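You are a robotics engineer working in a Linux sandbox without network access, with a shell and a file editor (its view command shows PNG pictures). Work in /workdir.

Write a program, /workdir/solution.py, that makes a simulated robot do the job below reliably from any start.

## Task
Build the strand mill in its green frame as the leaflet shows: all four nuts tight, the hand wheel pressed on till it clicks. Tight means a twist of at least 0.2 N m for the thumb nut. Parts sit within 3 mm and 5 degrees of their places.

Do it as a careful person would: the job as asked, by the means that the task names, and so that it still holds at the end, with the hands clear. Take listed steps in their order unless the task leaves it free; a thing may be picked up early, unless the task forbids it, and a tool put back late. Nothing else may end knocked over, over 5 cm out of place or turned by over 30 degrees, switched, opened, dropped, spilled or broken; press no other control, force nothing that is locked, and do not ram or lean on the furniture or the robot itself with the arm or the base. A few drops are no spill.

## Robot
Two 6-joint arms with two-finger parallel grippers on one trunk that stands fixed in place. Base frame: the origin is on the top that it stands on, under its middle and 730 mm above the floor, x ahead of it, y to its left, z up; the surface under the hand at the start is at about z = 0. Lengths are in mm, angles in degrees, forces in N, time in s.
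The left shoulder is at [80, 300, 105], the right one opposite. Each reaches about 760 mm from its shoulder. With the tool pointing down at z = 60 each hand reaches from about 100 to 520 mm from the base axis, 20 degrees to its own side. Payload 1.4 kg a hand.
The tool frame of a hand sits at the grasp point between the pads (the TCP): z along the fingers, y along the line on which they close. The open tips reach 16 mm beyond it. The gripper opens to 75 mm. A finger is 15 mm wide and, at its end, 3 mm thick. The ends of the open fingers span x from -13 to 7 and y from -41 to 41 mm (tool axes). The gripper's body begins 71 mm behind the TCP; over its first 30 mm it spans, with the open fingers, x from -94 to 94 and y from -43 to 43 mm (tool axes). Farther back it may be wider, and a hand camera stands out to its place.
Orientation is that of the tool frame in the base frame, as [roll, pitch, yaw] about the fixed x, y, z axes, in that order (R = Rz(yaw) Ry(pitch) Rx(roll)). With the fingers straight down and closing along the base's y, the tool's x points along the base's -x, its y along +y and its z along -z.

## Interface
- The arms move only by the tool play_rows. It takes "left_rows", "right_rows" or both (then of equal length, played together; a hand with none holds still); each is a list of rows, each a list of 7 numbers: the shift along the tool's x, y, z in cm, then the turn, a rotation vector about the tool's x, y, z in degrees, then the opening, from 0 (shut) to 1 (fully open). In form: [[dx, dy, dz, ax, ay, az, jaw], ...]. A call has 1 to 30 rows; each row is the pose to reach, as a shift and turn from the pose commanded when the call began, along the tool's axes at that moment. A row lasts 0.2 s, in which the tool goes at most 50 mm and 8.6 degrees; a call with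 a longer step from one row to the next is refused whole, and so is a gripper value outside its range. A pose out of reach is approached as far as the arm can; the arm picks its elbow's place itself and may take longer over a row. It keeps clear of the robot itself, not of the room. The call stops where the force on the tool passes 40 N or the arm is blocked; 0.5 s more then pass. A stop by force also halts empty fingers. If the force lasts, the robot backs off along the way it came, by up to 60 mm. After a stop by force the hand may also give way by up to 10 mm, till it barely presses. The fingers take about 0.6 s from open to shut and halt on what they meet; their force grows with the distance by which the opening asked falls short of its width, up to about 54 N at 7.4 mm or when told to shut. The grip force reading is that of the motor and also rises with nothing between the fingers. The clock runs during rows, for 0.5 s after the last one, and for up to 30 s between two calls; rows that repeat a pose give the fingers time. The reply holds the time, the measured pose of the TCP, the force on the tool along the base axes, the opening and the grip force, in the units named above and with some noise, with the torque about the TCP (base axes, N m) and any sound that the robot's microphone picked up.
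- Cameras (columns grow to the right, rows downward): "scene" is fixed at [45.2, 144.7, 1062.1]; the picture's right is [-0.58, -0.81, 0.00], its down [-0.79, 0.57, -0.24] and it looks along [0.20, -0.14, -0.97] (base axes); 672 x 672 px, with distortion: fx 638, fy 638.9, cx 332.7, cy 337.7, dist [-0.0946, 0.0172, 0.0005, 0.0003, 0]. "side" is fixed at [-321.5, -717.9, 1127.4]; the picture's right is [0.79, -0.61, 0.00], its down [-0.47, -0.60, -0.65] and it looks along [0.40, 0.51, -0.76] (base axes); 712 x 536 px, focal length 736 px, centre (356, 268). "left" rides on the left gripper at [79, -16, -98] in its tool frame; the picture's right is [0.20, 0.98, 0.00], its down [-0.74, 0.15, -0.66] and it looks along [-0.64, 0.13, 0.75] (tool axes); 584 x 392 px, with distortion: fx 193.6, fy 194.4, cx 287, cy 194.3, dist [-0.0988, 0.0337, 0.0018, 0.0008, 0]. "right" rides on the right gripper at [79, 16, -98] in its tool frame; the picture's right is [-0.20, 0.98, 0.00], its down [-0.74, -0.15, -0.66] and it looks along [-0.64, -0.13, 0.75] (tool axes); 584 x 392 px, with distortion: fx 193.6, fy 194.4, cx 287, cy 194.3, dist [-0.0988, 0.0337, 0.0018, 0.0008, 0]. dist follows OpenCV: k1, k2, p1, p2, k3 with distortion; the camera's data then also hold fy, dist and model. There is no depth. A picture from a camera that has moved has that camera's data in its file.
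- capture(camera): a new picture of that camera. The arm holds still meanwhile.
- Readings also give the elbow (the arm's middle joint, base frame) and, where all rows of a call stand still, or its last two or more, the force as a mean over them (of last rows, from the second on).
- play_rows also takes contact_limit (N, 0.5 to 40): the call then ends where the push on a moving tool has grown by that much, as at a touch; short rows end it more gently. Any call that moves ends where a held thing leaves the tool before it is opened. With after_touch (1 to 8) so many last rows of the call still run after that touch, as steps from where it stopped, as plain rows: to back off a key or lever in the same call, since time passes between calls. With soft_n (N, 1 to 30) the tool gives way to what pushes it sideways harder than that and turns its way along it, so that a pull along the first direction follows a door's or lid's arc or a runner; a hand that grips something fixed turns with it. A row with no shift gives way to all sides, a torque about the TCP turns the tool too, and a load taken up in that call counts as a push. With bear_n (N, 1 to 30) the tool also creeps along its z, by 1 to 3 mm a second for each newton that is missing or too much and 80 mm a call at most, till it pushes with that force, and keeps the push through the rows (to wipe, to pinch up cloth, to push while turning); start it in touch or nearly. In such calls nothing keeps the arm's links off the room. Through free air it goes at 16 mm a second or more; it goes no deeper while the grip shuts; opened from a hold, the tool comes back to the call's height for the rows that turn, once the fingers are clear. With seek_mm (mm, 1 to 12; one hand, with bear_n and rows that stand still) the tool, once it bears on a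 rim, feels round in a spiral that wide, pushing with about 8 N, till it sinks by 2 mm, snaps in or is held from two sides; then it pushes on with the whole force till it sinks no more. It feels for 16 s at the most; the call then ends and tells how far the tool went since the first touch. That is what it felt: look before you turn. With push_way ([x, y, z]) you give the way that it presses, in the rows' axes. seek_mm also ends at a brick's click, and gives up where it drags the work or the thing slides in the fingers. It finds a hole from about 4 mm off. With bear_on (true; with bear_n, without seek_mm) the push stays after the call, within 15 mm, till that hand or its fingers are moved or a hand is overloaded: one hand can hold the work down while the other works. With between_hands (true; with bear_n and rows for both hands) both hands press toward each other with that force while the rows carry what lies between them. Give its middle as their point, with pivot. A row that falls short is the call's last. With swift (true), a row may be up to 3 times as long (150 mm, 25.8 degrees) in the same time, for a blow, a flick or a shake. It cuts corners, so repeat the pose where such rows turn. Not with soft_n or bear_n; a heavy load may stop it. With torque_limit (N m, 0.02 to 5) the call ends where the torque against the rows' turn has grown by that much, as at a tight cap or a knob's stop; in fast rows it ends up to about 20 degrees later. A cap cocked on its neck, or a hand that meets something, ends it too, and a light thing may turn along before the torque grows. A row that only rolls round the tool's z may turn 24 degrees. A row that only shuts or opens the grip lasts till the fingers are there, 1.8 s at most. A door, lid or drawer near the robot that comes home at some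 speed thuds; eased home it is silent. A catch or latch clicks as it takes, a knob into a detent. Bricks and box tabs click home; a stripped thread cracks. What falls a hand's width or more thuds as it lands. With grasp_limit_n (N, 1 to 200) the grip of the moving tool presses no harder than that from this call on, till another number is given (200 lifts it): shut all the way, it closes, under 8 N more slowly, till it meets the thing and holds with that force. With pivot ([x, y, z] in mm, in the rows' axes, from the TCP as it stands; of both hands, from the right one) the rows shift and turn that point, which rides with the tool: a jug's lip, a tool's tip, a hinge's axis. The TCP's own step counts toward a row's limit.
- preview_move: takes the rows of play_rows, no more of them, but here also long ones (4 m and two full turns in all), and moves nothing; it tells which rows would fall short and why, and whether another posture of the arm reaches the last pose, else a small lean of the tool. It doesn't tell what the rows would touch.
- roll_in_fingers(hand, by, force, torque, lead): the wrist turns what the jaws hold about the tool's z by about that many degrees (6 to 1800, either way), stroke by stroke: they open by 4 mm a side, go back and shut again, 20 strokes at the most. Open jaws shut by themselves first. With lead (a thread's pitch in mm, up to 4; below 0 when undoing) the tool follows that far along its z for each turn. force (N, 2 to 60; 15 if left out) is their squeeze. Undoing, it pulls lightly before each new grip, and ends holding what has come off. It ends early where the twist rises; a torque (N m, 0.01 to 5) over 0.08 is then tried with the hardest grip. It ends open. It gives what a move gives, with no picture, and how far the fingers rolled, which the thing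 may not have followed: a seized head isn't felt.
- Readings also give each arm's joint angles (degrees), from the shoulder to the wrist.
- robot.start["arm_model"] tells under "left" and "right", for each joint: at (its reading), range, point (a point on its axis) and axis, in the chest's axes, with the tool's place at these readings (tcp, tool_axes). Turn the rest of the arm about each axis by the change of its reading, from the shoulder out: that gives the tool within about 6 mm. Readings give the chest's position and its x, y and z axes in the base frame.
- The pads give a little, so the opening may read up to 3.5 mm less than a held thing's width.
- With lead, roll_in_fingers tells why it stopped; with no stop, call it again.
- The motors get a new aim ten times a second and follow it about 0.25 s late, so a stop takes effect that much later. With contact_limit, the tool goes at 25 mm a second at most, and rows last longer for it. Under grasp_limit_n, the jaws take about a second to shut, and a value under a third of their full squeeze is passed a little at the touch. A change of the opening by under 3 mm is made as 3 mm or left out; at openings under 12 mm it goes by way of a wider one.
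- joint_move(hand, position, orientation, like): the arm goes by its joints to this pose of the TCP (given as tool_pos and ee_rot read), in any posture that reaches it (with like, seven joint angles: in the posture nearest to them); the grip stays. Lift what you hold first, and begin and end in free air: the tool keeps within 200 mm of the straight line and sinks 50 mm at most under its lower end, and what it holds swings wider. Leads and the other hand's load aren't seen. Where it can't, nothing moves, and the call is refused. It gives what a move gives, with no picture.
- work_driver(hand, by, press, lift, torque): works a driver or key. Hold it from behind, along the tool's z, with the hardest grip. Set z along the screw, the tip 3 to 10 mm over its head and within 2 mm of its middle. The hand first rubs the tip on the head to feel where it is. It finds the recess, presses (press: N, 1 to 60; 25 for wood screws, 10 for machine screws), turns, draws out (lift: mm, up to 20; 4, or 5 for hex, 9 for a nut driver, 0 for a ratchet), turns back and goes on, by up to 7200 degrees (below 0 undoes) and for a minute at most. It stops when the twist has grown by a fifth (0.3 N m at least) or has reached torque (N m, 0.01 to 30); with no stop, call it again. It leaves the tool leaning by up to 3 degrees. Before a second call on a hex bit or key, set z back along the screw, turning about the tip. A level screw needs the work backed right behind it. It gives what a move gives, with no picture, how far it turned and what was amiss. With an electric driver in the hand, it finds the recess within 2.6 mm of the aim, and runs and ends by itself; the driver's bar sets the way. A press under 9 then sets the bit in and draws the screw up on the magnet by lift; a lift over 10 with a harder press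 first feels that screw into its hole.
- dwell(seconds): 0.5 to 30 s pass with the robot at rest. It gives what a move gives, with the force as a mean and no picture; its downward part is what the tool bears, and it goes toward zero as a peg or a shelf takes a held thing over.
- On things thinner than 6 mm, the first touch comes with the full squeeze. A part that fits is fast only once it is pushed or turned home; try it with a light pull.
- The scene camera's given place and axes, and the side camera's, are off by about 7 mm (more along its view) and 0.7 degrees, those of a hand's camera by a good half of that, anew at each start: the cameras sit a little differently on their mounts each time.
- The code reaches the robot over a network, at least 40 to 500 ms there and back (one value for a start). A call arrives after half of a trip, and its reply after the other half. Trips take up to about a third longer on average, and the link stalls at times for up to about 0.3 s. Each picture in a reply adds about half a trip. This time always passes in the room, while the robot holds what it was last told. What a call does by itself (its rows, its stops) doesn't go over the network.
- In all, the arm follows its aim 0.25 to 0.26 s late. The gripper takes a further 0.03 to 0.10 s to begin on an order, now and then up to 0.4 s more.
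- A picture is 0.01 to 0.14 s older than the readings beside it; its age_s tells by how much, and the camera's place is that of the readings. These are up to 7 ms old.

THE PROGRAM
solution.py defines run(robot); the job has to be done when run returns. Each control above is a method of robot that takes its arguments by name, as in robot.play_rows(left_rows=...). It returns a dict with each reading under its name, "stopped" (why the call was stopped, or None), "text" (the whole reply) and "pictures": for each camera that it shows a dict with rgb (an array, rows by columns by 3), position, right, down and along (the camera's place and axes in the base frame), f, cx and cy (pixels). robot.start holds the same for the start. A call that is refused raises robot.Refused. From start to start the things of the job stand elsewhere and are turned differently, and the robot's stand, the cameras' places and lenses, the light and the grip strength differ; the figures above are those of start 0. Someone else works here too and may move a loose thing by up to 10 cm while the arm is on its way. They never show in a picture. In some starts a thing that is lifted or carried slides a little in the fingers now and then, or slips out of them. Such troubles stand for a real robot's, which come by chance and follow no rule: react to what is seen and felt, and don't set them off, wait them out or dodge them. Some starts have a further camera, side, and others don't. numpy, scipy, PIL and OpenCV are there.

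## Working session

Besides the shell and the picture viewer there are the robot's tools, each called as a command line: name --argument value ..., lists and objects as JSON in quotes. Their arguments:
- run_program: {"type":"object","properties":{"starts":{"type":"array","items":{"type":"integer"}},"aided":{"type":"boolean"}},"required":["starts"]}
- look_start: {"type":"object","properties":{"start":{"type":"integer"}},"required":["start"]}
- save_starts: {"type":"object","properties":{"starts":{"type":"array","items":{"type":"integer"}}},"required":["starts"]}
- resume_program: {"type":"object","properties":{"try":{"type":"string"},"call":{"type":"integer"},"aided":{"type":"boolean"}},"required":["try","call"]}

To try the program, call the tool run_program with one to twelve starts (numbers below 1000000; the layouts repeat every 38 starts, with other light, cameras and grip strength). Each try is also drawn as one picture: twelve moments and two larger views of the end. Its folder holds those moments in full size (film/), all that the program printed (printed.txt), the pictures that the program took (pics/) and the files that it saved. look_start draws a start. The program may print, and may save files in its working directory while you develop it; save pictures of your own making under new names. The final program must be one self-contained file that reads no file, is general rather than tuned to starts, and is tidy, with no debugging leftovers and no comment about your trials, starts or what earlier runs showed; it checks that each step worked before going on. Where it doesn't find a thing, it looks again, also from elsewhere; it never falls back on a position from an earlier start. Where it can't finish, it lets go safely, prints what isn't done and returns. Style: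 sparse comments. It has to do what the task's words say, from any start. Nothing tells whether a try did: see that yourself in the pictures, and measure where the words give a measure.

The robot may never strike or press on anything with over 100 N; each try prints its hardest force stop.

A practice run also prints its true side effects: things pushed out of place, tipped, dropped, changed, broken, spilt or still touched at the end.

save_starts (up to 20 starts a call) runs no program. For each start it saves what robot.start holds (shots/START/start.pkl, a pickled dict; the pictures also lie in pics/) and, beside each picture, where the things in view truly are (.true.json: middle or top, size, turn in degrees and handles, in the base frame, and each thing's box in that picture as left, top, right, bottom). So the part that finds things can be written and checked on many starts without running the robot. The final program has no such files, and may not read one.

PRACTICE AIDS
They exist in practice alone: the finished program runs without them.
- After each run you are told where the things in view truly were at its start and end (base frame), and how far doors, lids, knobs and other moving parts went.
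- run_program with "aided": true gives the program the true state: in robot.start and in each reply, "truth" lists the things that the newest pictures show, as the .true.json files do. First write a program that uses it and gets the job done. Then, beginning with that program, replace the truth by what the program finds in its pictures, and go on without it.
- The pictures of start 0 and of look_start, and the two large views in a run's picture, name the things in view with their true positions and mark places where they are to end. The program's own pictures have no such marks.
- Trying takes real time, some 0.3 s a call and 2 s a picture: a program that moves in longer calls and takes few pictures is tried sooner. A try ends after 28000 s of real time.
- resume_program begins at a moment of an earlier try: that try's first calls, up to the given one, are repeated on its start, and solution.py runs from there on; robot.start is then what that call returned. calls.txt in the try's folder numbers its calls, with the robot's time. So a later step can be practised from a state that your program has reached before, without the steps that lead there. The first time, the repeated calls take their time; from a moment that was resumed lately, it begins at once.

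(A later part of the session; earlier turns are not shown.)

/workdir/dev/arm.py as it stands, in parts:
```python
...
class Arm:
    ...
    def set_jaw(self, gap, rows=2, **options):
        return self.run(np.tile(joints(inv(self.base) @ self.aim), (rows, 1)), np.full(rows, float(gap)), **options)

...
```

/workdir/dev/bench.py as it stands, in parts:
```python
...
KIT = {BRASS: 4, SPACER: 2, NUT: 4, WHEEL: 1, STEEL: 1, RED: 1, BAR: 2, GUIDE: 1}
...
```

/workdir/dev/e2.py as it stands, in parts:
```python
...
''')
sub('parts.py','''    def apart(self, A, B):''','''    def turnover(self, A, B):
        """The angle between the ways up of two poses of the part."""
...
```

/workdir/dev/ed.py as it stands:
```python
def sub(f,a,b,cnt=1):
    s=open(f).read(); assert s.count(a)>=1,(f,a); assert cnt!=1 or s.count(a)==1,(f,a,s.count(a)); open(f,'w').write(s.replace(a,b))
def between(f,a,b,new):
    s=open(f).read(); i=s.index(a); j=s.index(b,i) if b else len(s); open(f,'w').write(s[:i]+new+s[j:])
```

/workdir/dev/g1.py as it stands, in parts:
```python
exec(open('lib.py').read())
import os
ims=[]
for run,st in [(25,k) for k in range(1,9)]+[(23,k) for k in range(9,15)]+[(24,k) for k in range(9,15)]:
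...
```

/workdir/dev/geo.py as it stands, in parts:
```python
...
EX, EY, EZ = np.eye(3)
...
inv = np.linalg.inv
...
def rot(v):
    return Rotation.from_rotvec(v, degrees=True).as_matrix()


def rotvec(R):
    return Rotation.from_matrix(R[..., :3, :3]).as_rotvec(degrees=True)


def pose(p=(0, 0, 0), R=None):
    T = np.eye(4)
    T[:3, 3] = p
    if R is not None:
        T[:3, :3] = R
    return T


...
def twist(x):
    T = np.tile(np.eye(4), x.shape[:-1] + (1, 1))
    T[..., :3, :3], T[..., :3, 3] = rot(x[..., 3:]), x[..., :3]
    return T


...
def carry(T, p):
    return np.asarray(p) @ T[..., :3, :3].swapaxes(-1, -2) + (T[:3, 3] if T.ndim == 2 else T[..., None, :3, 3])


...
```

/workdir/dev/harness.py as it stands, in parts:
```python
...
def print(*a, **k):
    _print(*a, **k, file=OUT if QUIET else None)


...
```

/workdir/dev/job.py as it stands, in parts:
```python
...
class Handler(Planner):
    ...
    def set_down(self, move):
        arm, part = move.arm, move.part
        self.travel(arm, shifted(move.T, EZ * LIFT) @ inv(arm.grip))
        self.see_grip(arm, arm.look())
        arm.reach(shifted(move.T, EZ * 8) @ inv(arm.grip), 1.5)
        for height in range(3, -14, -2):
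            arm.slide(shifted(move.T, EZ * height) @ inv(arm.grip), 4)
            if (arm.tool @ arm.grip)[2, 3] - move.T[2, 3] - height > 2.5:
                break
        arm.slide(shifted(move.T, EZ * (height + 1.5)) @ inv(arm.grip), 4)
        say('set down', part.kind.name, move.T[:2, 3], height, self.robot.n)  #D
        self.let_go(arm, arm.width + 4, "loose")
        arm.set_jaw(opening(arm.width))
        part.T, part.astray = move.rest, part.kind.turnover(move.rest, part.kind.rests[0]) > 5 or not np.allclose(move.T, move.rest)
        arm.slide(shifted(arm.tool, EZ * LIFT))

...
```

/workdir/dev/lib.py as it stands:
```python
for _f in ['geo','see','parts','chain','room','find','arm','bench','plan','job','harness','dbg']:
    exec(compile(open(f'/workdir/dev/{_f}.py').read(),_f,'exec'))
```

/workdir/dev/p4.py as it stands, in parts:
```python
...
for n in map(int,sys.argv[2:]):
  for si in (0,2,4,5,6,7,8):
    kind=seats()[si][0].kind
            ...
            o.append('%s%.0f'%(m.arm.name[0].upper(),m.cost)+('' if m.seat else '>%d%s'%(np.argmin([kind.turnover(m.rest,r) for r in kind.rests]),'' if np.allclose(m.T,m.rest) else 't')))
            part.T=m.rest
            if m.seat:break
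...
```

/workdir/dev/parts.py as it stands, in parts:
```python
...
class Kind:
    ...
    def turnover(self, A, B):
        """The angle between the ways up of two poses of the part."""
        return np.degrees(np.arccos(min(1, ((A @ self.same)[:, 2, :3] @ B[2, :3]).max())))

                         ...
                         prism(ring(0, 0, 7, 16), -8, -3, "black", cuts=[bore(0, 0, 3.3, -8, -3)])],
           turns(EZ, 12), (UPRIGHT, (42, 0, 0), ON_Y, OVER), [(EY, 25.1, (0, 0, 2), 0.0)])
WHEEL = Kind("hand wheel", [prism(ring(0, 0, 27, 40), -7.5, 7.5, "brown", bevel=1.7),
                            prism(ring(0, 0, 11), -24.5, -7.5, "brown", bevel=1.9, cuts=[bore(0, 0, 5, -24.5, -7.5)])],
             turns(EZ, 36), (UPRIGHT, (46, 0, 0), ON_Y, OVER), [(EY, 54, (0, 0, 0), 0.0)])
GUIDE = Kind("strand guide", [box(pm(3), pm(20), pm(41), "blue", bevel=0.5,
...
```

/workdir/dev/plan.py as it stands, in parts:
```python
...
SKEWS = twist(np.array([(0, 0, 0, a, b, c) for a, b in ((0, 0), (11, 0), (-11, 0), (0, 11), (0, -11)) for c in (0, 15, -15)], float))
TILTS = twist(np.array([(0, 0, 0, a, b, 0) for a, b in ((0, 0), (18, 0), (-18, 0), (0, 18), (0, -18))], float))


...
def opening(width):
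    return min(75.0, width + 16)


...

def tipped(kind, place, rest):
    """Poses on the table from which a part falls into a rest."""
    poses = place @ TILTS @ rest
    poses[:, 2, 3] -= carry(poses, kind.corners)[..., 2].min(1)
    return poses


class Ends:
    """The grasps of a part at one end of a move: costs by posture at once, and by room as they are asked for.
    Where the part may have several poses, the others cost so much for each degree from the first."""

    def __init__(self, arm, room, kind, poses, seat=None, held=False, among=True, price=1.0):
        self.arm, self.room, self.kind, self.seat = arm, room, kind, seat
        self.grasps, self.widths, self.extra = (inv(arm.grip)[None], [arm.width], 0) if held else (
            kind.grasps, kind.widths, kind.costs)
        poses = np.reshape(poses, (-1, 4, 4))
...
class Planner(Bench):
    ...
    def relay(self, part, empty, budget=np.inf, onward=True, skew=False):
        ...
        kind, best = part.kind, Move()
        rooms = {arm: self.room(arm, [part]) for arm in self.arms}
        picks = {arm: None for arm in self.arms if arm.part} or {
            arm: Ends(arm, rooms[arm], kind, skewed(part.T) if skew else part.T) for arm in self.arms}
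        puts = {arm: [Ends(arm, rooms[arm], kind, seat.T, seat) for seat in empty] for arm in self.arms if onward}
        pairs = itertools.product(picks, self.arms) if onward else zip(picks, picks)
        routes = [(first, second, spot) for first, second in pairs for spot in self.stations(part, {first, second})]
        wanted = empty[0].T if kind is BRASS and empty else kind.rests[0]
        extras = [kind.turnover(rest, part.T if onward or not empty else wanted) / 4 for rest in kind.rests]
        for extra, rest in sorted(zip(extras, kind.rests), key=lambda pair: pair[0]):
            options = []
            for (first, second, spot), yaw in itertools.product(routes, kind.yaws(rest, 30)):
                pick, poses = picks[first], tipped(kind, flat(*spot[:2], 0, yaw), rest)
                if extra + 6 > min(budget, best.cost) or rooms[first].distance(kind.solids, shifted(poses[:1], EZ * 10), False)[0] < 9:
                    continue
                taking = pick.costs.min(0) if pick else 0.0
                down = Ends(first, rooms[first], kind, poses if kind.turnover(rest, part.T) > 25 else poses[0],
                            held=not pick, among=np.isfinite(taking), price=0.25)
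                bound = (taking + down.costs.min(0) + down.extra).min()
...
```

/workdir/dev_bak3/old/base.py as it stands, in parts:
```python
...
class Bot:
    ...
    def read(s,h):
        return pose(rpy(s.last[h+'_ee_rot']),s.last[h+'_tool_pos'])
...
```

```bash
cd /workdir/dev && cat bench.py
```

```text
# ---------------------------------------------------------------- what is where

KIT = {BRASS: 4, SPACER: 2, NUT: 4, WHEEL: 1, STEEL: 1, RED: 1, BAR: 2, GUIDE: 1}
SWINGS = 62, 100, 20


class Part:
    """A part is astray while it may lie in any way, and askew while it lies on something other than the table."""

    def __init__(self, kind, T, holder=None, astray=False, askew=False):
        self.kind, self.T, self.holder, self.astray, self.askew = kind, T, holder, astray, askew
        self.state, self.seen_by, self.sure = "loose", None, False


def lean(heading_, forward):
    return rot(EZ * heading_) @ rot(-EY * forward) @ DOWN


def posture_cost(q):
    room = leeway(q)
    return np.where(room > 3.5, (np.maximum(14 - room, 0) / 4) ** 2, np.inf)


class Bench:
    """The arms, what stands on the table, and ways round it."""

    def __init__(self, robot):
        self.robot = robot
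        self.arms = [Arm(robot, name) for name in ("left", "right")]
        self.parts, self.holders, self.shots, self.fallen, self.mirages = [], {}, [], set(), []
        self.leaflet = self.overhead = self.lost_at = self.still = None
        self.empty = []
        self.margin, self.squeeze = 25.0, 0.0
        self.random = np.random.default_rng(0)

    def robot_items(self, but=None, parked=False):
        centre = np.mean([arm.foot @ inv(arm.base) for arm in self.arms], 0)
        items = [(MAST, flat(*centre[:2, 3], 0, heading(centre)))]
        items += [(FOOT, flat(*arm.foot[:2, 3], 0, heading(arm.foot))) for arm in self.arms]
        return items + [item for arm in self.arms if arm is not but for item in arm.body(parked)]

    def things(self, but=()):
        items = [(holder.solids, T) for holder, T in self.holders.items()]
        return items + [(p.kind.solids, p.T) for p in self.parts if p.state != "held" and p not in but]

    def room(self, arm, but=(), now=False):
        """What an arm has to keep clear of: now, or with the other arm parked."""
        items = [(FRAME, np.eye(4), self.margin)] + [(solids, np.eye(4), 0.0) for solids in BEYOND]
        loose = [p for p in self.parts if p.state == "loose" and not p.holder and p not in but]
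        items += [(solids, T, self.margin) for solids, T in self.things([*but, *loose])]
        items += [(p.kind.solids, p.T, self.margin - self.squeeze) for p in loose]
        items += [(solids, T, self.margin + (3.0 if solids is FOOT else 15.0 if solids is MAST else 45.0))
                  for solids, T in self.robot_items(arm, parked=not now)]
        unseen = ([box((90, 300), pm(330), (0, 270))], np.eye(4), 0.0)
        items.append(unseen if self.leaflet is None else (LEAFLET, self.leaflet, 8.0 + self.margin - 2 * self.squeeze))
        return Room(items, 2.5 * self.margin)

    def around(self, shot, but=(), frame=True):
        """The things that may hide others in a shot."""
        view = inv(shot.T)
        return [(solids, view @ T) for solids, T in [(FRAME, np.eye(4))] * frame + self.things(but)]

    def hide(self, shot, arm=None):
        view = inv(shot.T)
        shot.hidden |= silhouette(shot, [(solids, view @ T) for solids, T in self.robot_items(arm)], 3)
        if arm:
            body = [box((-94, 8), pm(75), (-130, -55), "finger")]
            shot.hidden |= silhouette(shot, arm.in_view() + [(body, inv(arm.lens))], 2)
        return shot

    def in_reach(self, p):
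        near = min(norm(p[:2] - arm.foot[:2, 3]) for arm in self.arms)
        at = carry(self.arms[0].base @ inv(self.arms[0].foot), p)
        return near < 680 and at[0] > -20 and norm(p[:2]) < 600 and p[0] < 330

    # ------------------------------------------------------------ getting about

    def travel(self, arm, goal, jaw=None, way=-EZ):
        """Takes the hand round everything to a pose, from which it will go in along a way; a load is carried low."""
        jaw = arm.jaw if jaw is None else jaw
        gap, held = max(arm.gap, jaw), arm.part and (arm.part.kind.solids, arm.grip)
        room, foot = self.room(arm, now=True), arm.foot
        ends = np.array([arm.tool, goal])
        slack = room.clearance(arm, ends, gap, held, fine=False)
        nodes = list(joints(inv(foot) @ ends))
        for T, q in zip(ends, nodes[:2]):
            nodes += [joints(inv(foot) @ shifted(T, EZ * dz)) for dz in (20, 45, 80, 125, 175)]
            nodes += [joints(inv(foot) @ T @ pose(-EZ * dz)) for dz in (30, 70)]
            nodes += [q - (0, back, 0, 0, 0, 0) for back in (10, 20, 35)]
            nodes += [(q[0], -25, 0, -15, 0, roll) for roll in (0, q[5])]

        def line(a, b):
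            return np.linspace(a, b, int(np.abs((b - a) * (2, 2, 1.5, 1, 1, 0.6)).max() / 3.5) + 2)

        def free(a, b, wide):
            tools = foot @ chain(line(a, b))[:, 6]
            away = np.array([norm(untwist(inv(T) @ tools), axis=1) for T in ends])
            need = np.minimum(wide, (slack[:, None] - 1.5 + 0.14 * away).min(0))
            return (room.clearance(arm, tools, gap, held, False, need) >= need).all()

        for wide in (16, 16, 10, 6):
            nodes = nodes[:2] + [np.array(q, float) for q in nodes[2:] if leeway(np.array(q)) > 6]
            high = np.maximum(chain(np.array(nodes))[:, 6, 2, 3] - 220, 0) * (0.4 if held else 0)
            cost = norm((np.array(nodes)[:, None] - np.array(nodes)) * (1.5, 1.5, 1.2, 0.8, 0.8, 0.6), axis=2)
            cost += 4 + high + high[:, None]
            known = set()
            while True:
                before = dijkstra(cost, indices=1, return_predecessors=True)[1]
                if before[0] < 0:
                    break
                path = [0]
                while path[-1] != 1:
                    path.append(before[path[-1]])
                for a, b in zip(path, path[1:]):
                    if (a, b) not in known and not free(nodes[a], nodes[b], wide):
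                        cost[a, b] = cost[b, a] = 0
                        break
                    known.add((a, b))
                else:
                    qs = np.vstack([line(nodes[a], nodes[b])[1:] for a, b in zip(path, path[1:])])
                    arm.jaw, arm.refuge = jaw, None
                    arm.trim *= bool(arm.part)
                    arm.follow(arm.solve(foot @ chain(qs)[:, 6]) + arm.trim)
                    arm.refuge = goal[:3, 3], way
                    return
            nodes += list(np.array(nodes)[self.random.integers(2, size=24)]
                          + self.random.normal((0, -15, 0, 0, 0, 0), (12, 15, 15, 15, 15, 25), (24, 6)))
        raise Trouble(f"no free way for the {arm.name} arm")

    def park(self, arm):
        if not arm.is_parked():
            self.travel(arm, arm.foot @ chain(arm.parked)[6])

    def use(self, arm):
        for other in self.arms:
            if other is not arm:
                self.park(other)

    def viewpoints(self, arm, point, distance, screens):
        """Poses, best first, from which the hand's camera sees a point well."""
        bearing = np.degrees(np.arctan2(*(point - arm.foot[:3, 3])[1::-1]))
        ray = unit(np.array([-0.36, 0.1 * arm.side, 1]))
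        tools, costs = [], []
        for swing, forward, share in itertools.product(range(-100, 101, 20), range(-10, 51, 10), (0.85, 1, 1.25, 1.6, 2.1)):
            R = lean(bearing + swing, forward)
            tools.append(pose(point - R @ (arm.lens[:3, 3] + ray * distance * share), R))
            costs.append((swing / 50) ** 2 + ((forward - 10) / 16) ** 2 + (np.log(share) / 0.2) ** 2)
        tools = np.array(tools)
        costs = np.array(costs) + posture_cost(arm.solve(tools, rough=True))
        ways = unit(carry(tools, arm.lens[:3, 3][None])[:, 0] - point)
        for solids, T in screens:
            lines = carry(inv(T), point + ways[:, None] * np.arange(25, 200, 4)[:, None])
            costs += 12 * ramp(hull(solids).distance(lines, 12), 12, 0)
        room = self.room(arm)
        costs += 10 * ramp(own_room(inv(arm.foot) @ tools), 50, 20) + arm.qualms(tools)
        while np.isfinite(costs).any():
            k = costs.argmin()
            costs[k] = np.inf
            if room.clearance(arm, tools[k], 75, None, False, 14)[0] >= 14:
                costs += 30 * ramp(ways @ ways[k], 0.85, 0.95)
                yield tools[k]

    def views(self, arm, point, distance, count=1, screened=True):
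        """Pictures of a point from so many different sides."""
        screens = [(FRAME, np.eye(4))] + [(p.kind.solids, p.T) for p in self.parts if p.state == "placed"]
        for T in itertools.islice(self.viewpoints(arm, point, distance, screens if screened else ()), count):
            self.use(arm)
            try:
                self.travel(arm, T, 75)
            except Trouble:
                say('no view', traceback.format_exc()[-90:], self.robot.n)  #D
                arm.snags.append(T)
                continue
            yield self.hide(arm.look(), arm)

    def nearest_arm(self, point):
        return min(self.arms, key=lambda arm: abs(norm(point[:2] - arm.foot[:2, 3]) - 230))

    # ------------------------------------------------------------ looking round

    def sight_frame(self, arm, shot):
        """Sets the arm's calibration by the frame, if a shot shows enough of it."""
        others = arm.in_view() + self.around(shot, frame=False)
        before = arm.tool  #D
        fit = arm.sight(shot, FRAME, np.eye(4), others, (5, 3, 2, 2), least=0.4) if self.margin < 10 else None
        if fit is None or not fit.good:
            start = cover(shot, FRAME, inv(shot.T), 45 if self.margin > 10 else 15)[2]
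            fit = arm.sight(shot, FRAME, np.eye(4), others, (20, 14, 9, 6, 4, 3, 2, 2), start=start, least=0.4)
        print('  frame %s %.2f n%.0f s%.1f' % (arm.name, fit.score, fit.count, fit.surprise), fit.good, self.robot.n, untwist(inv(before) @ arm.tool))  #D
        NOTE('frame', shot, fit)  #D
        return fit.good

    def from_above(self, swing):
        """A picture of the scene camera, with the folded arms swung so far outward."""
        for arm in self.arms:
            if abs(arm.q[0] - swing * arm.side) > 5:
                arm.follow([(swing * arm.side, *arm.parked[1:])])
        shot = Shot(self.robot.capture(camera="scene")["pictures"]["scene"])
        if self.overhead is not None:
            shot.T = self.overhead.T
        return self.hide(shot)

    def find_mill(self):
        """Lifts the arms out of the way and finds the frame in the scene camera."""
        for arm in self.arms:
            back = min(range(0, 60, 5), key=lambda d: abs(chain(arm.q - (0, d, 0, 0, 0, 0))[6, 2, 3] - 340))
            high = arm.q - (0, back, 0, 0, 0, 0)
            arm.follow([high, (high[0], *arm.parked[1:]), arm.parked])
        for swing in SWINGS:
            shot = self.from_above(swing)
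            points = blobs(shot, "green", 30, 12, 90, lambda p: self.in_reach(p) and abs(p[1]) < 450)
            fit = best_fit(shot, FRAME, np.eye(4), points[:6], range(-90, 91, 10), 50, loose=3)
            if fit and fit.score > 0.35:
                for arm in self.arms:
                    arm.origin = inv(fit.place) @ arm.base
                shot.T, self.overhead = inv(fit.T), shot
                return shot
        raise Trouble("the green frame is not to be seen")

    def spot_leaflet(self):
        T, merit = find_leaflet(self.shots)
        print('leaflet', T[:2, 3], heading(T), merit)  #D
        if merit > 0.55:
            self.leaflet = T

    def hunches(self):
        """Where a part that has dropped may have come to sit."""
        homes = [(kind, T @ home) for holder, T in self.holders.items() for kind, home in holder.parts]
        homes += [(seat.kind, seat.out(seat.T, seat.stop)) for seat in self.empty]
        return [(kind, T) for kind, T in homes if all(p.state == "held" or p.astray or norm(p.T[:3, 3] - T[:3, 3]) > 9 for p in self.parts)]

    def make_out(self, shot, kind, point, reach, astray, but=()):
        kinds = [other for other in KIT if other.paint == kind.paint != "steel" or other is kind]
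        return identify(shot, kinds, point, reach, [(FRAME, np.eye(4))] + self.things(but), astray, self.hunches() * astray)

    def odds_at(self, point):
        return 1.0 if self.lost_at is None else 1 / (1 + (norm(point - self.lost_at) / 250) ** 2)

    def spot_things(self, shot):
        """Adds the holders and loose parts in a shot that are not known yet."""
        view, hidden = inv(shot.T), shot.hidden

        def plain(p):
            far = norm(shot.T[:3, 3] - p)
            return self.in_reach(p) and shot.T[2, 3] - p[2] > 0.42 * far and far < 2.4 * shot.focal[0]

        def unknown(p):
            taken = [q.T[:3, 3] for q in self.parts if q.state == "loose" and not q.holder]
            return plain(p) and all(norm((p - q)[:2]) > 24 for q in taken) and all(norm((p - q)[:2]) > 15 for q in self.mirages)

        def new(p):
            uv = self.overhead.project(p)
            still = self.lost_at is not None and self.still is not None and self.overhead.shows(uv) and self.still[int(uv[1]), int(uv[0])]
            return unknown(p) and not still

        def cover_up(paints):
            scene = [([s for s in solids if s.paint in paints], T) for solids, T in self.around(shot)]
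            shot.hidden = hidden | silhouette(shot, scene + [(LEAFLET, view @ T) for T in [self.leaflet] if T is not None], 2)

        for holder in HOLDERS:
            if holder not in self.holders:
                cover_up(PAINTS)
                fit = find_holder(shot, holder, plain)
                if fit and fit.score > 0.3 and fit.share > 0.3:
                    self.holders[holder] = fit.place
                    self.parts += [Part(kind, fit.place @ T, holder) for kind, T in holder.parts]
                    print('holder', holder.paint, fit.place[:2, 3], heading(fit.place), '%.2f %.2f' % (fit.score, fit.share))  #D
        for kind in KIT:
            astray = kind in self.fallen and kind in self.missing()
            if astray or kind is BRASS or kind in self.missing() and kind in (SPACER, NUT, WHEEL):
                z, least, most, alike = PATCHES[kind.paint]
                cover_up((kind.paint, *alike) if astray else PAINTS)
                allowed = new if astray else unknown
                points = busy_spots(shot, z, allowed) if kind.paint == "steel" else blobs(shot, kind.paint, z, least, most, allowed)
                homes = [T[:3, 3] for other, T in self.hunches() if astray and other is kind and shot.shows(shot.project(T[:3, 3]), 15)]
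                shot.hidden = hidden if astray else shot.hidden
                fits = [fit for p in points + homes for fit in self.make_out(shot, kind, p, 25, astray)[:1]]
                for fit in sorted(fits, key=lambda f: -f.merit * self.odds_at(f.place[:3, 3])):
                    print('  spot', fit.kind.name, fit.place[:3, 3], 'm%.0f s%.2f h%.2f' % (fit.merit, fit.score, fit.share), self.robot.n)  #D
                    at = fit.place[:3, 3]
                    possible = allowed(at) or unknown(at) and any(norm(at - home) < 10 for home in homes)
                    if possible and plausible(fit, astray) and (fit.kind in self.missing() or kind.paint != "steel"):
                        self.parts.append(Part(fit.kind, fit.place, None, astray, fit.askew))
                        (say if astray else print)('part', fit.kind.name, fit.place[:3, 3], round(heading(fit.place)), '%.1f %.2f %.2f' % (fit.place[2, 2], fit.score, fit.share), self.robot.n)  #D
        shot.hidden = hidden

    def in_plain_view(self, shot, part):
        points = carry(inv(shot.T) @ part.T, part.kind.corners[::max(1, len(part.kind.corners) // 12)] * 0.8)
        uv = shot.pixels(points)
        if points[:, 2].min() < 30 or norm(points[0]) > 2 * shot.focal[0] or not shot.shows(uv, 10).all():
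            return False
        screens = self.around(shot, [part]) + [(LEAFLET, inv(shot.T) @ self.leaflet)] * (self.leaflet is not None)
        column, row = uv.astype(int).T
        return ((cast(screens, unit(points))[0] > norm(points, axis=1)) & ~shot.hidden[row, column]).mean() > 0.85

    def forget(self, part):
        self.parts.remove(part)
        if part.sure or part.holder:
            self.fallen.add(part.kind)
            self.lost_at, self.still = part.T[:3, 3] * (1, 1, 0) + EZ * 15, None
        (say if part.sure else print)('forget', part.kind.name, part.T[:3, 3], self.robot.n)  #D

    def review(self, shot):
        """Brings the loose parts that a shot shows up to date; one is gone where only the bare table shows."""
        for part in list(self.parts):
            if part.state == "loose" and not part.holder and self.in_plain_view(shot, part):
                colours = shot.rgb[silhouette(shot, [(part.kind.solids, inv(shot.T) @ part.T)], 2) & ~shot.hidden]
                low, high = np.percentile(colours, (10, 90), axis=0)
                print('  review', part.kind.name, part.T[:3, 3], '%.2f' % (low / high).min())  #D
                if (low / high).min() > 0.75 and low.min() > 0.5:
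                    self.forget(part)
                elif not (part.astray or part.askew or part.seen_by) and part.kind.paint != "steel":
                    rest = pose(EZ * part.T[2, 3], part.T[:3, :3])
                    _, share, T = next(guesses(shot, part.kind.solids, rest, part.T[:3, 3], [0], 14))
                    part.T = T if share > 0.2 else part.T
        self.spot_things(shot)

    def missing(self):
        return [h for h in HOLDERS if h not in self.holders] + [
            kind for kind, count in KIT.items() if sum(p.kind is kind for p in self.parts) < count]

    def glances(self):
        """Pictures from above, and of where a part was lost."""
        self.use(None)
        shot = self.from_above(SWINGS[0])
        self.still = unchanged(shot, self.overhead)
        yield shot
        if self.lost_at is not None:
            yield from self.views(self.nearest_arm(self.lost_at), self.lost_at, 200, 2)
            self.use(None)
        yield from map(self.from_above, SWINGS[1:])

    def search(self, kind):
        """Glances round for all that is missing, and goes over the table from near by while one of a kind is."""
        for shot in self.glances():
            self.review(shot)
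            if not self.missing():
                return
        spots = [np.array([x, y, 15.0]) for y in range(-480, 481, 160) for x in (-300, -110, 80)]
        for spot in sorted(filter(self.in_reach, spots), key=lambda p: -self.odds_at(p)):
            for shot in self.views(self.nearest_arm(spot), spot, 260, int(kind in self.missing())):
                self.review(shot)

    def survey(self):
        self.shots = [self.find_mill()]
        self.spot_leaflet()
        self.spot_things(self.shots[0])
        for margin, distance, count in ((25.0, 300, 1), (6.0, 250, 3)):
            self.margin = margin
            for arm in self.arms:
                for shot in self.views(arm, EZ * 60, distance, count, screened=False):
                    if self.sight_frame(arm, shot) and count > 1:
                        self.shots.append(shot)
        self.margin = 0.0
        self.spot_leaflet()
        for shot in self.shots:
            if self.missing():
                self.spot_things(shot)
```

```bash
cd /workdir/dev && cat chain.py harness.py build.py x1.py ed.py
```

```text
# ---------------------------------------------------------------- the arm's geometry, from the foot of its first axis

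LINKS = ((0, 0, 0), (20, 0, 105), (0, 0, 264), (245.05, 0, 59.9), (0, 0, -74), (0, 0, 0))
AXES = (2, 1, 1, 1, 0, 2)
FLANGE = pose((-44, 0, -166.3), DOWN)
LOWEST = np.array([-140, -55, -62, -178, -88, -118])
HIGHEST = np.array([140, 118, 85, -2, 88, 118])
STIFFNESS = np.array([2.5, 3.5, 3.5, 0.22, 0.165, 0.165])  # N m a degree
MASSES = ((1, (0, 0, 132), 1.4), (2, (122, 0, 30), 1.0), (3, (0, 0, -37), 0.45), (4, (0, 0, -20), 0.4),
          (5, (0, 0, -66), 0.7))


def chain(q):
    """Poses of the six links and the tool, for any array of joint angles."""
    q = np.radians(q)
    T, out = np.eye(4), []
    for j, (link, axis) in enumerate(zip(LINKS, AXES)):
        step = np.tile(pose(link), q.shape[:-1] + (1, 1))
        a, b = (axis + 1) % 3, (axis + 2) % 3
        step[..., a, a] = step[..., b, b] = np.cos(q[..., j])
        step[..., b, a] = np.sin(q[..., j])
        step[..., a, b] = -step[..., b, a]
        T = T @ step
        out.append(T)
    return np.stack(out + [T @ FLANGE], -3)


def joints(T):
    """Joint angles for any array of tool poses; beyond reach the elbow's angle is out of its range."""
    wrist = T @ inv(FLANGE)
    x, y, z = (wrist[..., k, 3] for k in range(3))
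    swing = np.arctan2(y, x)
    c, s = np.cos(swing)[..., None], np.sin(swing)[..., None]
    ahead, side = c * wrist[..., 0, :3] + s * wrist[..., 1, :3], c * wrist[..., 1, :3] - s * wrist[..., 0, :3]
    pitch = np.arctan2(ahead[..., 2], wrist[..., 2, 2])
    pitch = np.where(pitch > 2, pitch - 2 * np.pi, pitch)
    r = np.hypot(x, y) - LINKS[4][2] * np.sin(pitch) - LINKS[1][0]
    h = z - LINKS[4][2] * np.cos(pitch) - LINKS[1][2]
    upper, fore = LINKS[2][2], norm(LINKS[3])
    bend = np.arccos(np.clip((r * r + h * h - upper ** 2 - fore ** 2) / (2 * upper * fore), -1, 1))
    shoulder = np.arctan2(r, h) - np.arctan2(fore * np.sin(bend), upper + fore * np.cos(bend))
    elbow = bend - np.arctan2(LINKS[3][0], LINKS[3][2])
    return np.degrees(np.stack([swing, shoulder, elbow, pitch - shoulder - elbow, -np.arcsin(np.clip(side[..., 2], -1, 1)),
                                np.arctan2(side[..., 0], side[..., 1])], -1))


def leeway(q):
    return np.minimum(q - LOWEST, HIGHEST - q).min(-1)


def levers(q, way):
    """Torque on each joint, in N m, for each newton that the hand pushes along a way (in the foot's axes)."""
    links = chain(q)
    axes = np.stack([links[..., j, :3, axis] for j, axis in enumerate(AXES)], -2)
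    return np.cross(axes, links[..., 6:, :3, 3] - links[..., :6, :3, 3]) @ way / 1000


def gravity(q, load):
    """Torque of the arm's weight and its load on each joint, in N m."""
    links = chain(q)
    torque = np.zeros(np.shape(q))
    for link, at, mass in MASSES + ((6, (0, 0, 0), load),):
        centre = links[..., link, :3, :] @ (*at, 1)
        for j in range(min(link + 1, 6)):
            moment = np.cross(centre - links[..., j, :3, 3], -0.00981 * mass * EZ)
            torque[..., j] += (moment * links[..., j, :3, AXES[j]]).sum(-1)
    return torque


def finger_shape(side):
    levels = [[(6.3, 0, 16.6), (-6.4, 0, 16.6), (5.3, 3.4, 16.6), (-5.4, 3.4, 16.6)]]
    for z, front, back, ridge, thick in ((-3, 8.2, -27, 0.8, 9.5), (-25, 4.2, -46.5, 3.9, 15.7),
                                         (-52, 4.7, -75, 2.6, 28.4), (-66, 4.7, -90, 2.6, 32)):
        y = 0.063 * (15 - z)
        levels.append([(front, y, z), (back, y, z), (ridge, thick, z), (back + 3, y + 3, z)])
    return [Solid(np.array(a + b) * (1, side, 1), "finger") for a, b in zip(levels, levels[1:])]


FINGERS = {side: finger_shape(side) for side in (-1, 1)}
PALM = [box((-94, 5), pm(45), (-101, -65), "finger")]
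WRIST = [prism(ring(-44, 0, 31, 8), -135, -101, "finger"), box((-15, 80), pm(14), (-134, -114), "finger"),
         box((70, 100), pm(30), (-124, -88), "finger")]
SIGHT_LINE = [Solid([(x, y, z) for x, w, z in ((75, 16, -92), (20, 3, -10), (19, 3, -12)) for y in pm(w)], "finger")]
LIMBS = ([prism(ring(5, 0, 50, 8), 0, 140, "finger")],
         [box(pm(34), pm(42), (-30, 298), "finger")],
         [box((-35, 90), pm(45), (-35, 95), "finger"), box((90, 280), pm(36), (25, 95), "finger")],
         [box((-35, 92), pm(36), (-108, 0), "finger")],
         [box(pm(34), pm(34), (-40, 34), "finger")])
FOOT = [box(pm(38), pm(102), (0, 12), "finger"), box(pm(40), pm(42), (0, 70), "finger")]
MAST = [prism(ring(0, 0, 50, 12), 0, 65, "finger"), prism(ring(0, 0, 36, 8), 65, 120, "finger"),
        Solid([(x + dx, y, z) for x, y in ring(0, 0, 28, 8) for dx, z in ((5, 100), (-160, 560))], "finger")]


def hand_scene(T, gap):
    return [(FINGERS[side], T @ pose(EY * side * gap / 2)) for side in (-1, 1)] + [(PALM, T)]

# ================================================================ DEV HARNESS
import pickle, io, time, traceback, base64, zlib
np.set_printoptions(precision=2, suppress=True, linewidth=200)
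LOG, NOTES = [], []
INJECT = []


def _named():
    out = {}
    for n, v in globals().items():
        if isinstance(v, (Kind, type)) and getattr(v, '__module__', None) == Kind.__module__ or n in ('FRAME', 'CRADLE', 'RACK', 'STAND', 'LEAFLET'):
            out[n] = v
        if isinstance(v, Kind):
            out[n + '.solids'] = v.solids
    for k, h in enumerate(HOLDERS):
        out['H%d' % k] = h
    return out


def freeze(obj):
    names = {id(v): n for n, v in _named().items()}
    class P(pickle.Pickler):
        def persistent_id(s, o):
            if isinstance(o, Logged): return 'robot'
            if isinstance(o, Shot) and o is not getattr(obj, 'overhead', None): return 'none'
            if isinstance(o, Shot): return ('shot', cv2.imencode('.jpg', np.uint8(np.clip(o.rgb * 128, 0, 255)), [cv2.IMWRITE_JPEG_QUALITY, 93])[1], np.packbits(o.hidden), {k: v for k, v in o.__dict__.items() if k in ('T', 'focal', 'centre', 'dist', 'size')})
            return names.get(id(o))
    f = io.BytesIO(); P(f).dump(obj); return zlib.compress(f.getvalue(), 1)


def thaw(data, robot=None):
    names = _named(); names['robot'] = robot; names['none'] = None
    class U(pickle.Unpickler):
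        def persistent_load(s, n):
            if isinstance(n, str): return names[n]
            o = Shot.__new__(Shot); o.__dict__.update(n[3]); o.rgb = np.float32(cv2.imdecode(n[1], -1)) / 128
            o.hidden = np.unpackbits(n[2])[:o.rgb[..., 0].size].reshape(o.rgb.shape[:2]) > 0
            return o
    return U(io.BytesIO(zlib.decompress(data) if data[:1] == b'x' else data)).load()


class Logged:
    def __init__(s, robot, first=0):
        s.r, s.start, s.Refused, s.n = robot, robot.start, robot.Refused, first
        LOG.append((first, 'start', {}, s.slim(robot.start)))

    def slim(s, r):
        r = dict(r)
        r['pictures'] = {c: dict(p, rgb=cv2.imencode('.png', np.asarray(p['rgb']))[1]) for c, p in r['pictures'].items()}
        return r

    def inject(s, k):
        key = [a for a in k if a.endswith('_rows')][0]
        rows = np.array(k[key])
        if rows[-1, 6] > 0 or 'torque_limit' in k or np.abs(rows[:, :6]).max() < 0.8: return
        if INJECT[0] >= len(rows):
            INJECT[0] -= len(rows); return
        at = INJECT.pop(0); keep = INJECT[:]; INJECT.clear()
        gap = [l[3] for l in LOG if key[:-5] + '_finger_gap' in l[3]][-1][key[:-5] + '_finger_gap']
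        rows = np.vstack([rows, [rows[-1]] * 3])[:min(at + 3, 27)]; at = len(rows) - 3
        rows[at:, 6] = min(1, (gap + 9) / 75)
        rows = np.vstack([rows, [rows[-1]] * 3])
        s.play_rows(**{key: rows.tolist()})
        r = s.play_rows(**{key: [[0] * 7] * 3})
        say('injected slip', s.n, 'gap', r[key[:-5] + '_finger_gap'], r[key[:-5] + '_tool_pos'])
        INJECT[:] = keep
        return dict(r, stopped='injected: the held thing left the tool')

    def __getattr__(s, name):
        def call(**k):
            if name == 'play_rows' and INJECT:
                r = s.inject(k)
                if r: return r
            s.n += 1
            r = getattr(s.r, name)(**k)
            LOG.append((s.n, name, k, s.slim(r)))
            if r.get('stopped'): (print if 'torque_limit' in k else say)('!stopped', s.n, r['stopped'][:100])
            if r.get('heard'): say('!sound', s.n, r['heard'])
            return r
        return call


CHECK = {}


def mark(job, tag):
    CHECK[job.robot.n] = tag, freeze(job)
    print('#', job.robot.n, tag, 't=%.0f' % max(a.reply['time_s'] for a in job.arms))


def NOTE(tag, shot, fit):
    o = fit.outline
    if len(o.points) and hasattr(o, 'trust'):
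        NOTES.append((getattr(shot, 'n', LOG[-1][0]), tag, shot.pixels(carry(fit.T, o.points)).astype(np.float32), o.trust.astype(np.float16), o.miss(shot, fit.T).astype(np.float16), fit.T))


def TRUE(job, arm, name, near, shoot=True):
    """true pose of the named thing nearest to a mill point, in mill axes"""
    if shoot: arm.look()
    ts = LOG[-1][3].get('truth') or []
    for r in [LOG[-1][3]] + [l[3] for l in LOG]:
        for t in r.get('truth') or []:
            if 'frame' in t['name']: job.__dict__.setdefault('_frame', t)
    best = None
    F = job.__dict__.get('_F')
    if F is None: return None
    for t in ts:
        if name in t['name']:
            p = carry(inv(F), t['centre'])
            if best is None or norm(p - near) < norm(best[0] - near): best = p, t['yaw'], t['tilt'], {k: v for k, v in t.items() if k not in ('name', 'centre', 'size', 'yaw', 'tilt', 'foot_top_z', 'box')}
    return best


_run = globals().get('run')


_print = print
OUT = io.StringIO()


def print(*a, **k):
    _print(*a, **k, file=OUT if QUIET else None)


QUIET = False


def say(*a):
    print('>>', *a)
    if QUIET: _print(*a)


def run(robot):
    global QUIET
    QUIET = True
    t0 = time.process_time()
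    robot = Logged(robot, RESUME[0] if RESUME else 0)
    try:
        if RESUME:
            job = thaw(zlib.decompress(base64.b64decode(RESUME[1])), robot)
            experiment(job)
        elif 'experiment' in globals():
            experiment(Job(robot))
        else:
            _run(robot)
    except Exception:
        print(traceback.format_exc()); say(robot.n, traceback.format_exc()[-260:])
    say('calls', robot.n, 'cpu %.0f' % (time.process_time() - t0))
    open('out.txt', 'w').write(OUT.getvalue())
    pickle.dump((LOG, NOTES, CHECK), open('log.pkl', 'wb'))
"""build.py [final] [exp.py] [run start call]"""
import sys,re,pickle,glob,base64,zlib
MODS=['geo','see','parts','chain','room','find','arm','bench','plan','job']
a=sys.argv[1:]
src=''.join(open(f'/workdir/dev/{m}.py').read() for m in MODS)
if a[:1]==['final']:
    src='\n'.join(l for l in src.split('\n') if not l.rstrip().endswith('#D'))
else:
    src+=open('/workdir/dev/harness.py').read()
    if a and a[0].endswith('.py'): src+='\n'+open(a.pop(0)).read()
    res=None
    if a:
        run,st,call=a
        ck=pickle.load(open(glob.glob(f'/workdir/runs/{int(run):03d}_start{st}*/log.pkl')[0],'rb'))[2][int(call)]
        print('resume at',ck[0]);res=(int(call),base64.b64encode(zlib.compress(ck[1])).decode())
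    src+=f'\nRESUME = {res!r}\n'
compile(src,'s','exec');open('/workdir/solution.py','w').write(src);print(src.count('\n'),'lines')
def experiment(job):
    try:
        if not RESUME:
            job.survey()
            mark(job,'surveyed')
        job.build()
    except Trouble as t:
        say('GAVE UP',t)
    finally:
        say('done',sum(s.done for st in job.steps for s in st),'of 16')
    job.stand_down()
def sub(f,a,b,cnt=1):
    s=open(f).read(); assert s.count(a)>=1,(f,a); assert cnt!=1 or s.count(a)==1,(f,a,s.count(a)); open(f,'w').write(s.replace(a,b))
def between(f,a,b,new):
    s=open(f).read(); i=s.index(a); j=s.index(b,i) if b else len(s); open(f,'w').write(s[:i]+new+s[j:])
```

```bash
cd /workdir/dev && cat > e3.py <<'EOF'
from ed import *
sub('parts.py','[(EY, 25.1, (0, 0, 2), 0.0)])','[(EY, 25.1, (0, 0, z), cost) for z, cost in ((2, 0.0), (-1.5, 5.0))])')
sub('plan.py','''TILTS = twist(np.array([(0, 0, 0, a, b, 0) for a, b in ((0, 0), (18, 0), (-18, 0), (0, 18), (0, -18))], float))
''','''TILTS = twist(np.arange(0, 67, 6)[:, None, None] * np.array([(0, 0, 0, *way) for way in (EX, -EX, EY, -EY)]))
''')
between('plan.py','def tipped(kind','class Ends','''def tipped(kind, place, rest):
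    """Poses on the table from which a part falls into a rest."""
    poses = place @ TILTS @ rest
    poses[..., 2, 3] -= carry(poses, kind.corners)[..., 2].min(-1)
    rising = np.minimum.accumulate(np.diff(poses[..., 2, 3], axis=0)) > 0
    return np.vstack([poses[0, :1]] + [poses[k][rising[k + 1]] for k in (3, 8)])


''')
EOF
python3 e3.py && grep -n "def twist" -A12 geo.py && grep -n "def carry" -A5 geo.py && cat > t_tip.py <<'EOF'
exec(open('/workdir/dev/lib.py').read())
for k in KIT:
    for i,r in enumerate(k.rests):
        p=tipped(k,np.eye(4),r)
        print(k.name,i,[ (int(round(rotvec(x@inv(p[0]))[0])),int(round(rotvec(x@inv(p[0]))[1]))) for x in p])
EOF
python3 t_tip.py
```

```text
39:def twist(x):
40-    T = np.tile(np.eye(4), x.shape[:-1] + (1, 1))
41-    T[..., :3, :3], T[..., :3, 3] = rot(x[..., 3:]), x[..., :3]
42-    return T
43-
44-
45-def untwist(T):
46-    return np.concatenate([T[..., :3, 3], rotvec(T)], -1)
47-
48-
49-def carry(T, p):
50-    return np.asarray(p) @ T[..., :3, :3].swapaxes(-1, -2) + (T[:3, 3] if T.ndim == 2 else T[..., None, :3, 3])
51-
49:def carry(T, p):
50-    return np.asarray(p) @ T[..., :3, :3].swapaxes(-1, -2) + (T[:3, 3] if T.ndim == 2 else T[..., None, :3, 3])
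51-
52-
53-def shifted(T, d):
54-    return pose(d) @ TTraceback (most recent call last):
  File "/workdir/dev/t_tip.py", line 1, in <module>
    exec(open('/workdir/dev/lib.py').read())
    ~~~~^^^^^^^^^^^^^^^^^^^^^^^^^^^^^^^^^^^^
  File "<string>", line 2, in <module>
  File "plan", line 6, in <module>
  File "geo", line 41, in twist
  File "geo", line 20, in rot
  File "scipy/spatial/transform/_rotation.pyx", line 1280, in scipy.spatial.transform._rotation.Rotation.from_rotvec
ValueError: Expected `rot_vec` to have shape (3,) or (N, 3), got (12, 4, 3)
```

```bash
cd /workdir/dev && cat > e3.py <<'EOF'
from ed import *
sub('plan.py','''TILTS = twist(np.arange(0, 67, 6)[:, None, None] * np.array([(0, 0, 0, *way) for way in (EX, -EX, EY, -EY)]))
''','''TILTS = np.array([[pose(R=rot(way * angle)) for way in (EX, -EX, EY, -EY)] for angle in range(0, 61, 6)])
''')
EOF
python3 e3.py; python3 t_tip.py
```

```text
brass block 0 [(0, 0), (18, 0), (-18, 0), (0, 18), (0, -18)]
brass block 1 [(0, 0), (18, 0), (-18, 0), (0, 18), (0, -18)]
brass block 2 [(0, 0), (18, 0), (-18, 0), (0, 18), (0, -18)]
brass block 3 [(0, 0), (18, 0), (-18, 0), (0, 18), (0, -18), (0, 48), (0, -48)]
spacer block 0 [(0, 0), (18, 0), (-18, 0), (0, 18), (0, -18)]
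spacer block 1 [(0, 0), (18, 0), (-18, 0), (0, 18), (0, -18)]
spacer block 2 [(0, 0), (18, 0), (-18, 0), (0, 18), (0, -18), (48, 0), (-48, 0), (0, 48), (0, -48)]
thumb nut 0 [(0, 0), (18, 0), (-18, 0), (0, 18), (0, -18), (48, 0), (-48, 0), (0, 48), (0, -48)]
thumb nut 1 [(0, 0), (18, 0), (0, 18), (0, -18), (0, 48), (0, -48)]
thumb nut 2 [(0, 0), (18, 0)]
thumb nut 3 [(0, 0), (18, 0), (-18, 0), (0, 18), (0, -18), (48, 0), (-48, 0), (0, 48), (0, -48)]
hand wheel 0 [(0, 0)]
hand wheel 1 [(0, 0), (18, 0)]
hand wheel 2 [(0, 0)]
hand wheel 3 [(0, 0), (18, 0), (-18, 0), (0, 18), (0, -18), (48, 0), (-48, 0), (0, 48), (0, -48)]
steel roller 0 [(0, 0), (18, 0), (-18, 0), (48, 0), (-48, 0)]
red roller 0 [(0, 0), (18, 0), (-18, 0), (48, 0), (-48, 0)]
clamp bar 0 [(0, 0), (18, 0), (-18, 0), (0, 18), (0, -18), (48, 0), (-48, 0), (0, 48), (0, -48)]
clamp bar 1 [(0, 0), (0, 18), (0, -18), (0, 48), (0, -48)]
strand guide 0 [(0, 0), (18, 0), (-18, 0), (0, 18), (0, -18), (48, 0), (-48, 0), (0, 48), (0, -48)]
```

```bash
cd /workdir/dev && cat > e3.py <<'EOF'
from ed import *
sub('plan.py','''    rising = np.minimum.accumulate(np.diff(poses[..., 2, 3], axis=0)) > 0
''','''    heights = poses[..., 2, :] @ (*kind.solids[0].points.mean(0), 1)
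    rising = np.minimum.accumulate(np.diff(heights, axis=0)) > 0
''')
EOF
python3 e3.py; python3 t_tip.py | grep -E "nut|wheel"; (timeout 550 python3 p4.py 1 2 > o1.txt 2>&1 &  timeout 550 python3 p4.py 2 5 > o2.txt 2>&1; wait); cat o1.txt o2.txt
```

```text
thumb nut 0 [(0, 0), (18, 0), (-18, 0), (0, 18), (0, -18)]
thumb nut 1 [(0, 0), (0, 18), (0, -18)]
thumb nut 2 [(0, 0)]
thumb nut 3 [(0, 0), (18, 0), (-18, 0), (0, 18), (0, -18), (48, 0), (-48, 0), (0, 48), (0, -48)]
hand wheel 0 [(0, 0)]
hand wheel 1 [(0, 0), (18, 0)]
hand wheel 2 [(0, 0)]
hand wheel 3 [(0, 0), (18, 0), (-18, 0), (0, 18), (0, -18), (48, 0), (-48, 0), (0, 48), (0, -48)]
2 brass  0 rest 1 [-31. 234.] L60>2t L12 2s
2 brass  0 rest 2 [113. -98.] R31>2 R12 1s
2 brass  0 rest 3 [ 73. -47.] R68>3 L67>0t R8 10s
2 spacer 2 rest 1 [-191.  132.] L11 0s
2 spacer 2 rest 2 [ -50. -190.] R61>0t R3 4s
2 brass  4 rest 0 [-133. -124.] R62>2t L13 2s
2 brass  4 rest 2 [117. 117.] L37>2 L13 5s
2 brass  4 rest 3 [-109. -176.] L64>1t R3 2s
2 clamp  5 rest 1 [-187.   15.] R57>1 L93>0t R11 26s
2 thumb  6 rest 1 [-179.   73.] L3 0s
2 thumb  6 rest 2 [-151.  166.] L18 0s
2 thumb  6 rest 3 [-137. -218.] R79>2 L11 5s
2 hand w 7 rest 1 [ 84. 196.] R11 0s
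2 hand w 7 rest 2 [-110. -256.] R15 0s
2 hand w 7 rest 3 [ 38. 174.] L66>3 L66>3 L66>3 L66>3 L66>3 67s
2 strand 8 rest 0 [-129.   72.] R27 2s
5 brass  0 rest 1 [-138. -231.] R65>2t R16 4s
5 brass  0 rest 2 [  9. 243.] L28>2 L16 2s
5 brass  0 rest 3 [-31. 203.] L88>0t L10 5s
5 spacer 2 rest 1 [-133.  200.] L12 0s
5 spacer 2 rest 2 [80. 75.] L60>2 R62>0t L3 16s
5 brass  4 rest 0 [74. -1.] R72>0 R60>2t R13 22s
5 brass  4 rest 2 [-167. -240.] R13 0s
5 brass  4 rest 3 [-143. -166.] R64>1t L5 4s
5 clamp  5 rest 1 [-163. -250.] R96>0t L13 9s
5 thumb  6 rest 1 [-167.  -26.] R2 0s
5 thumb  6 rest 2 [-33. 242.] L10 0s
5 thumb  6 rest 3 [-102.  222.] L89>2 L10 6s
5 hand w 7 rest 1 [-196. -106.] R5 0s
5 hand w 7 rest 2 [124. -28.] sq R42>2 L7 36s
5 hand w 7 rest 3 [-184.  -57.] R66>3 R66>3 R66>3 R66>3 R66>3 65s
5 strand 8 rest 0 [-131.  -31.] L26 1s
```

```bash
cd /workdir/dev && cat > e3.py <<'EOF'
from ed import *
sub('parts.py','[(EY, 54, (0, 0, 0), 0.0)])','[(EY, 54, (0, 0, 0), 0.0), (EY, 22, (0, 0, -18), 12.0)])')
sub('plan.py','''        extras = [kind.turnover(rest, part.T if onward or not empty else wanted) / 4 for rest in kind.rests]
''','''        extras = [kind.turnover(rest, part.T if onward or not empty else wanted) / 4
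                  + 25 * part.shifts * (kind.turnover(rest, part.T) < 25 and not onward) for rest in kind.rests]
''')
sub('bench.py','''        self.state, self.seen_by, self.sure = "loose", None, False
''','''        self.state, self.seen_by, self.sure, self.shifts = "loose", None, False, 0
''')
sub('job.py','''        arm.set_jaw(opening(arm.width))
        part.T, part.astray = move.rest,''','''        arm.set_jaw(opening(arm.width))
        part.shifts += 1
        part.T, part.astray = move.rest,''')
sub('p4.py','part.T=m.rest','part.T=m.rest;part.shifts+=1')
sub('p4.py','for si in (0,2,4,5,6,7,8):','for si in eval(os.environ.get("SI","(0,2,4,5,6,7,8)")):')
sub('p4.py','rng=np','import os\nrng=np')
EOF
python3 e3.py; (SI="[7]" timeout 550 python3 p4.py 1 2 7 > o1.txt 2>&1 &  SI="[7]" timeout 550 python3 p4.py 2 5 3 > o2.txt 2>&1; wait); cat o1.txt o2.txt
```

```text
2 hand w 7 rest 1 [-31. 234.] R6 0s
2 hand w 7 rest 2 [113. -98.] R10 0s
2 hand w 7 rest 3 [-191.  132.] L68>2 R8 10s
7 hand w 7 rest 1 [-91. 150.] L7 0s
7 hand w 7 rest 2 [ -50. -190.] L10 0s
7 hand w 7 rest 3 [-133. -124.] R67>2 L7 10s
5 hand w 7 rest 1 [-114. -105.] R5 0s
5 hand w 7 rest 2 [-170.   52.] L8 0s
5 hand w 7 rest 3 [-138. -231.] L67>2 L7 8s
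3 hand w 7 rest 1 [  9. 243.] L6 0s
3 hand w 7 rest 2 [ -71. -163.] L8 0s
3 hand w 7 rest 3 [-31. 203.] L67>2 L8 4s
```

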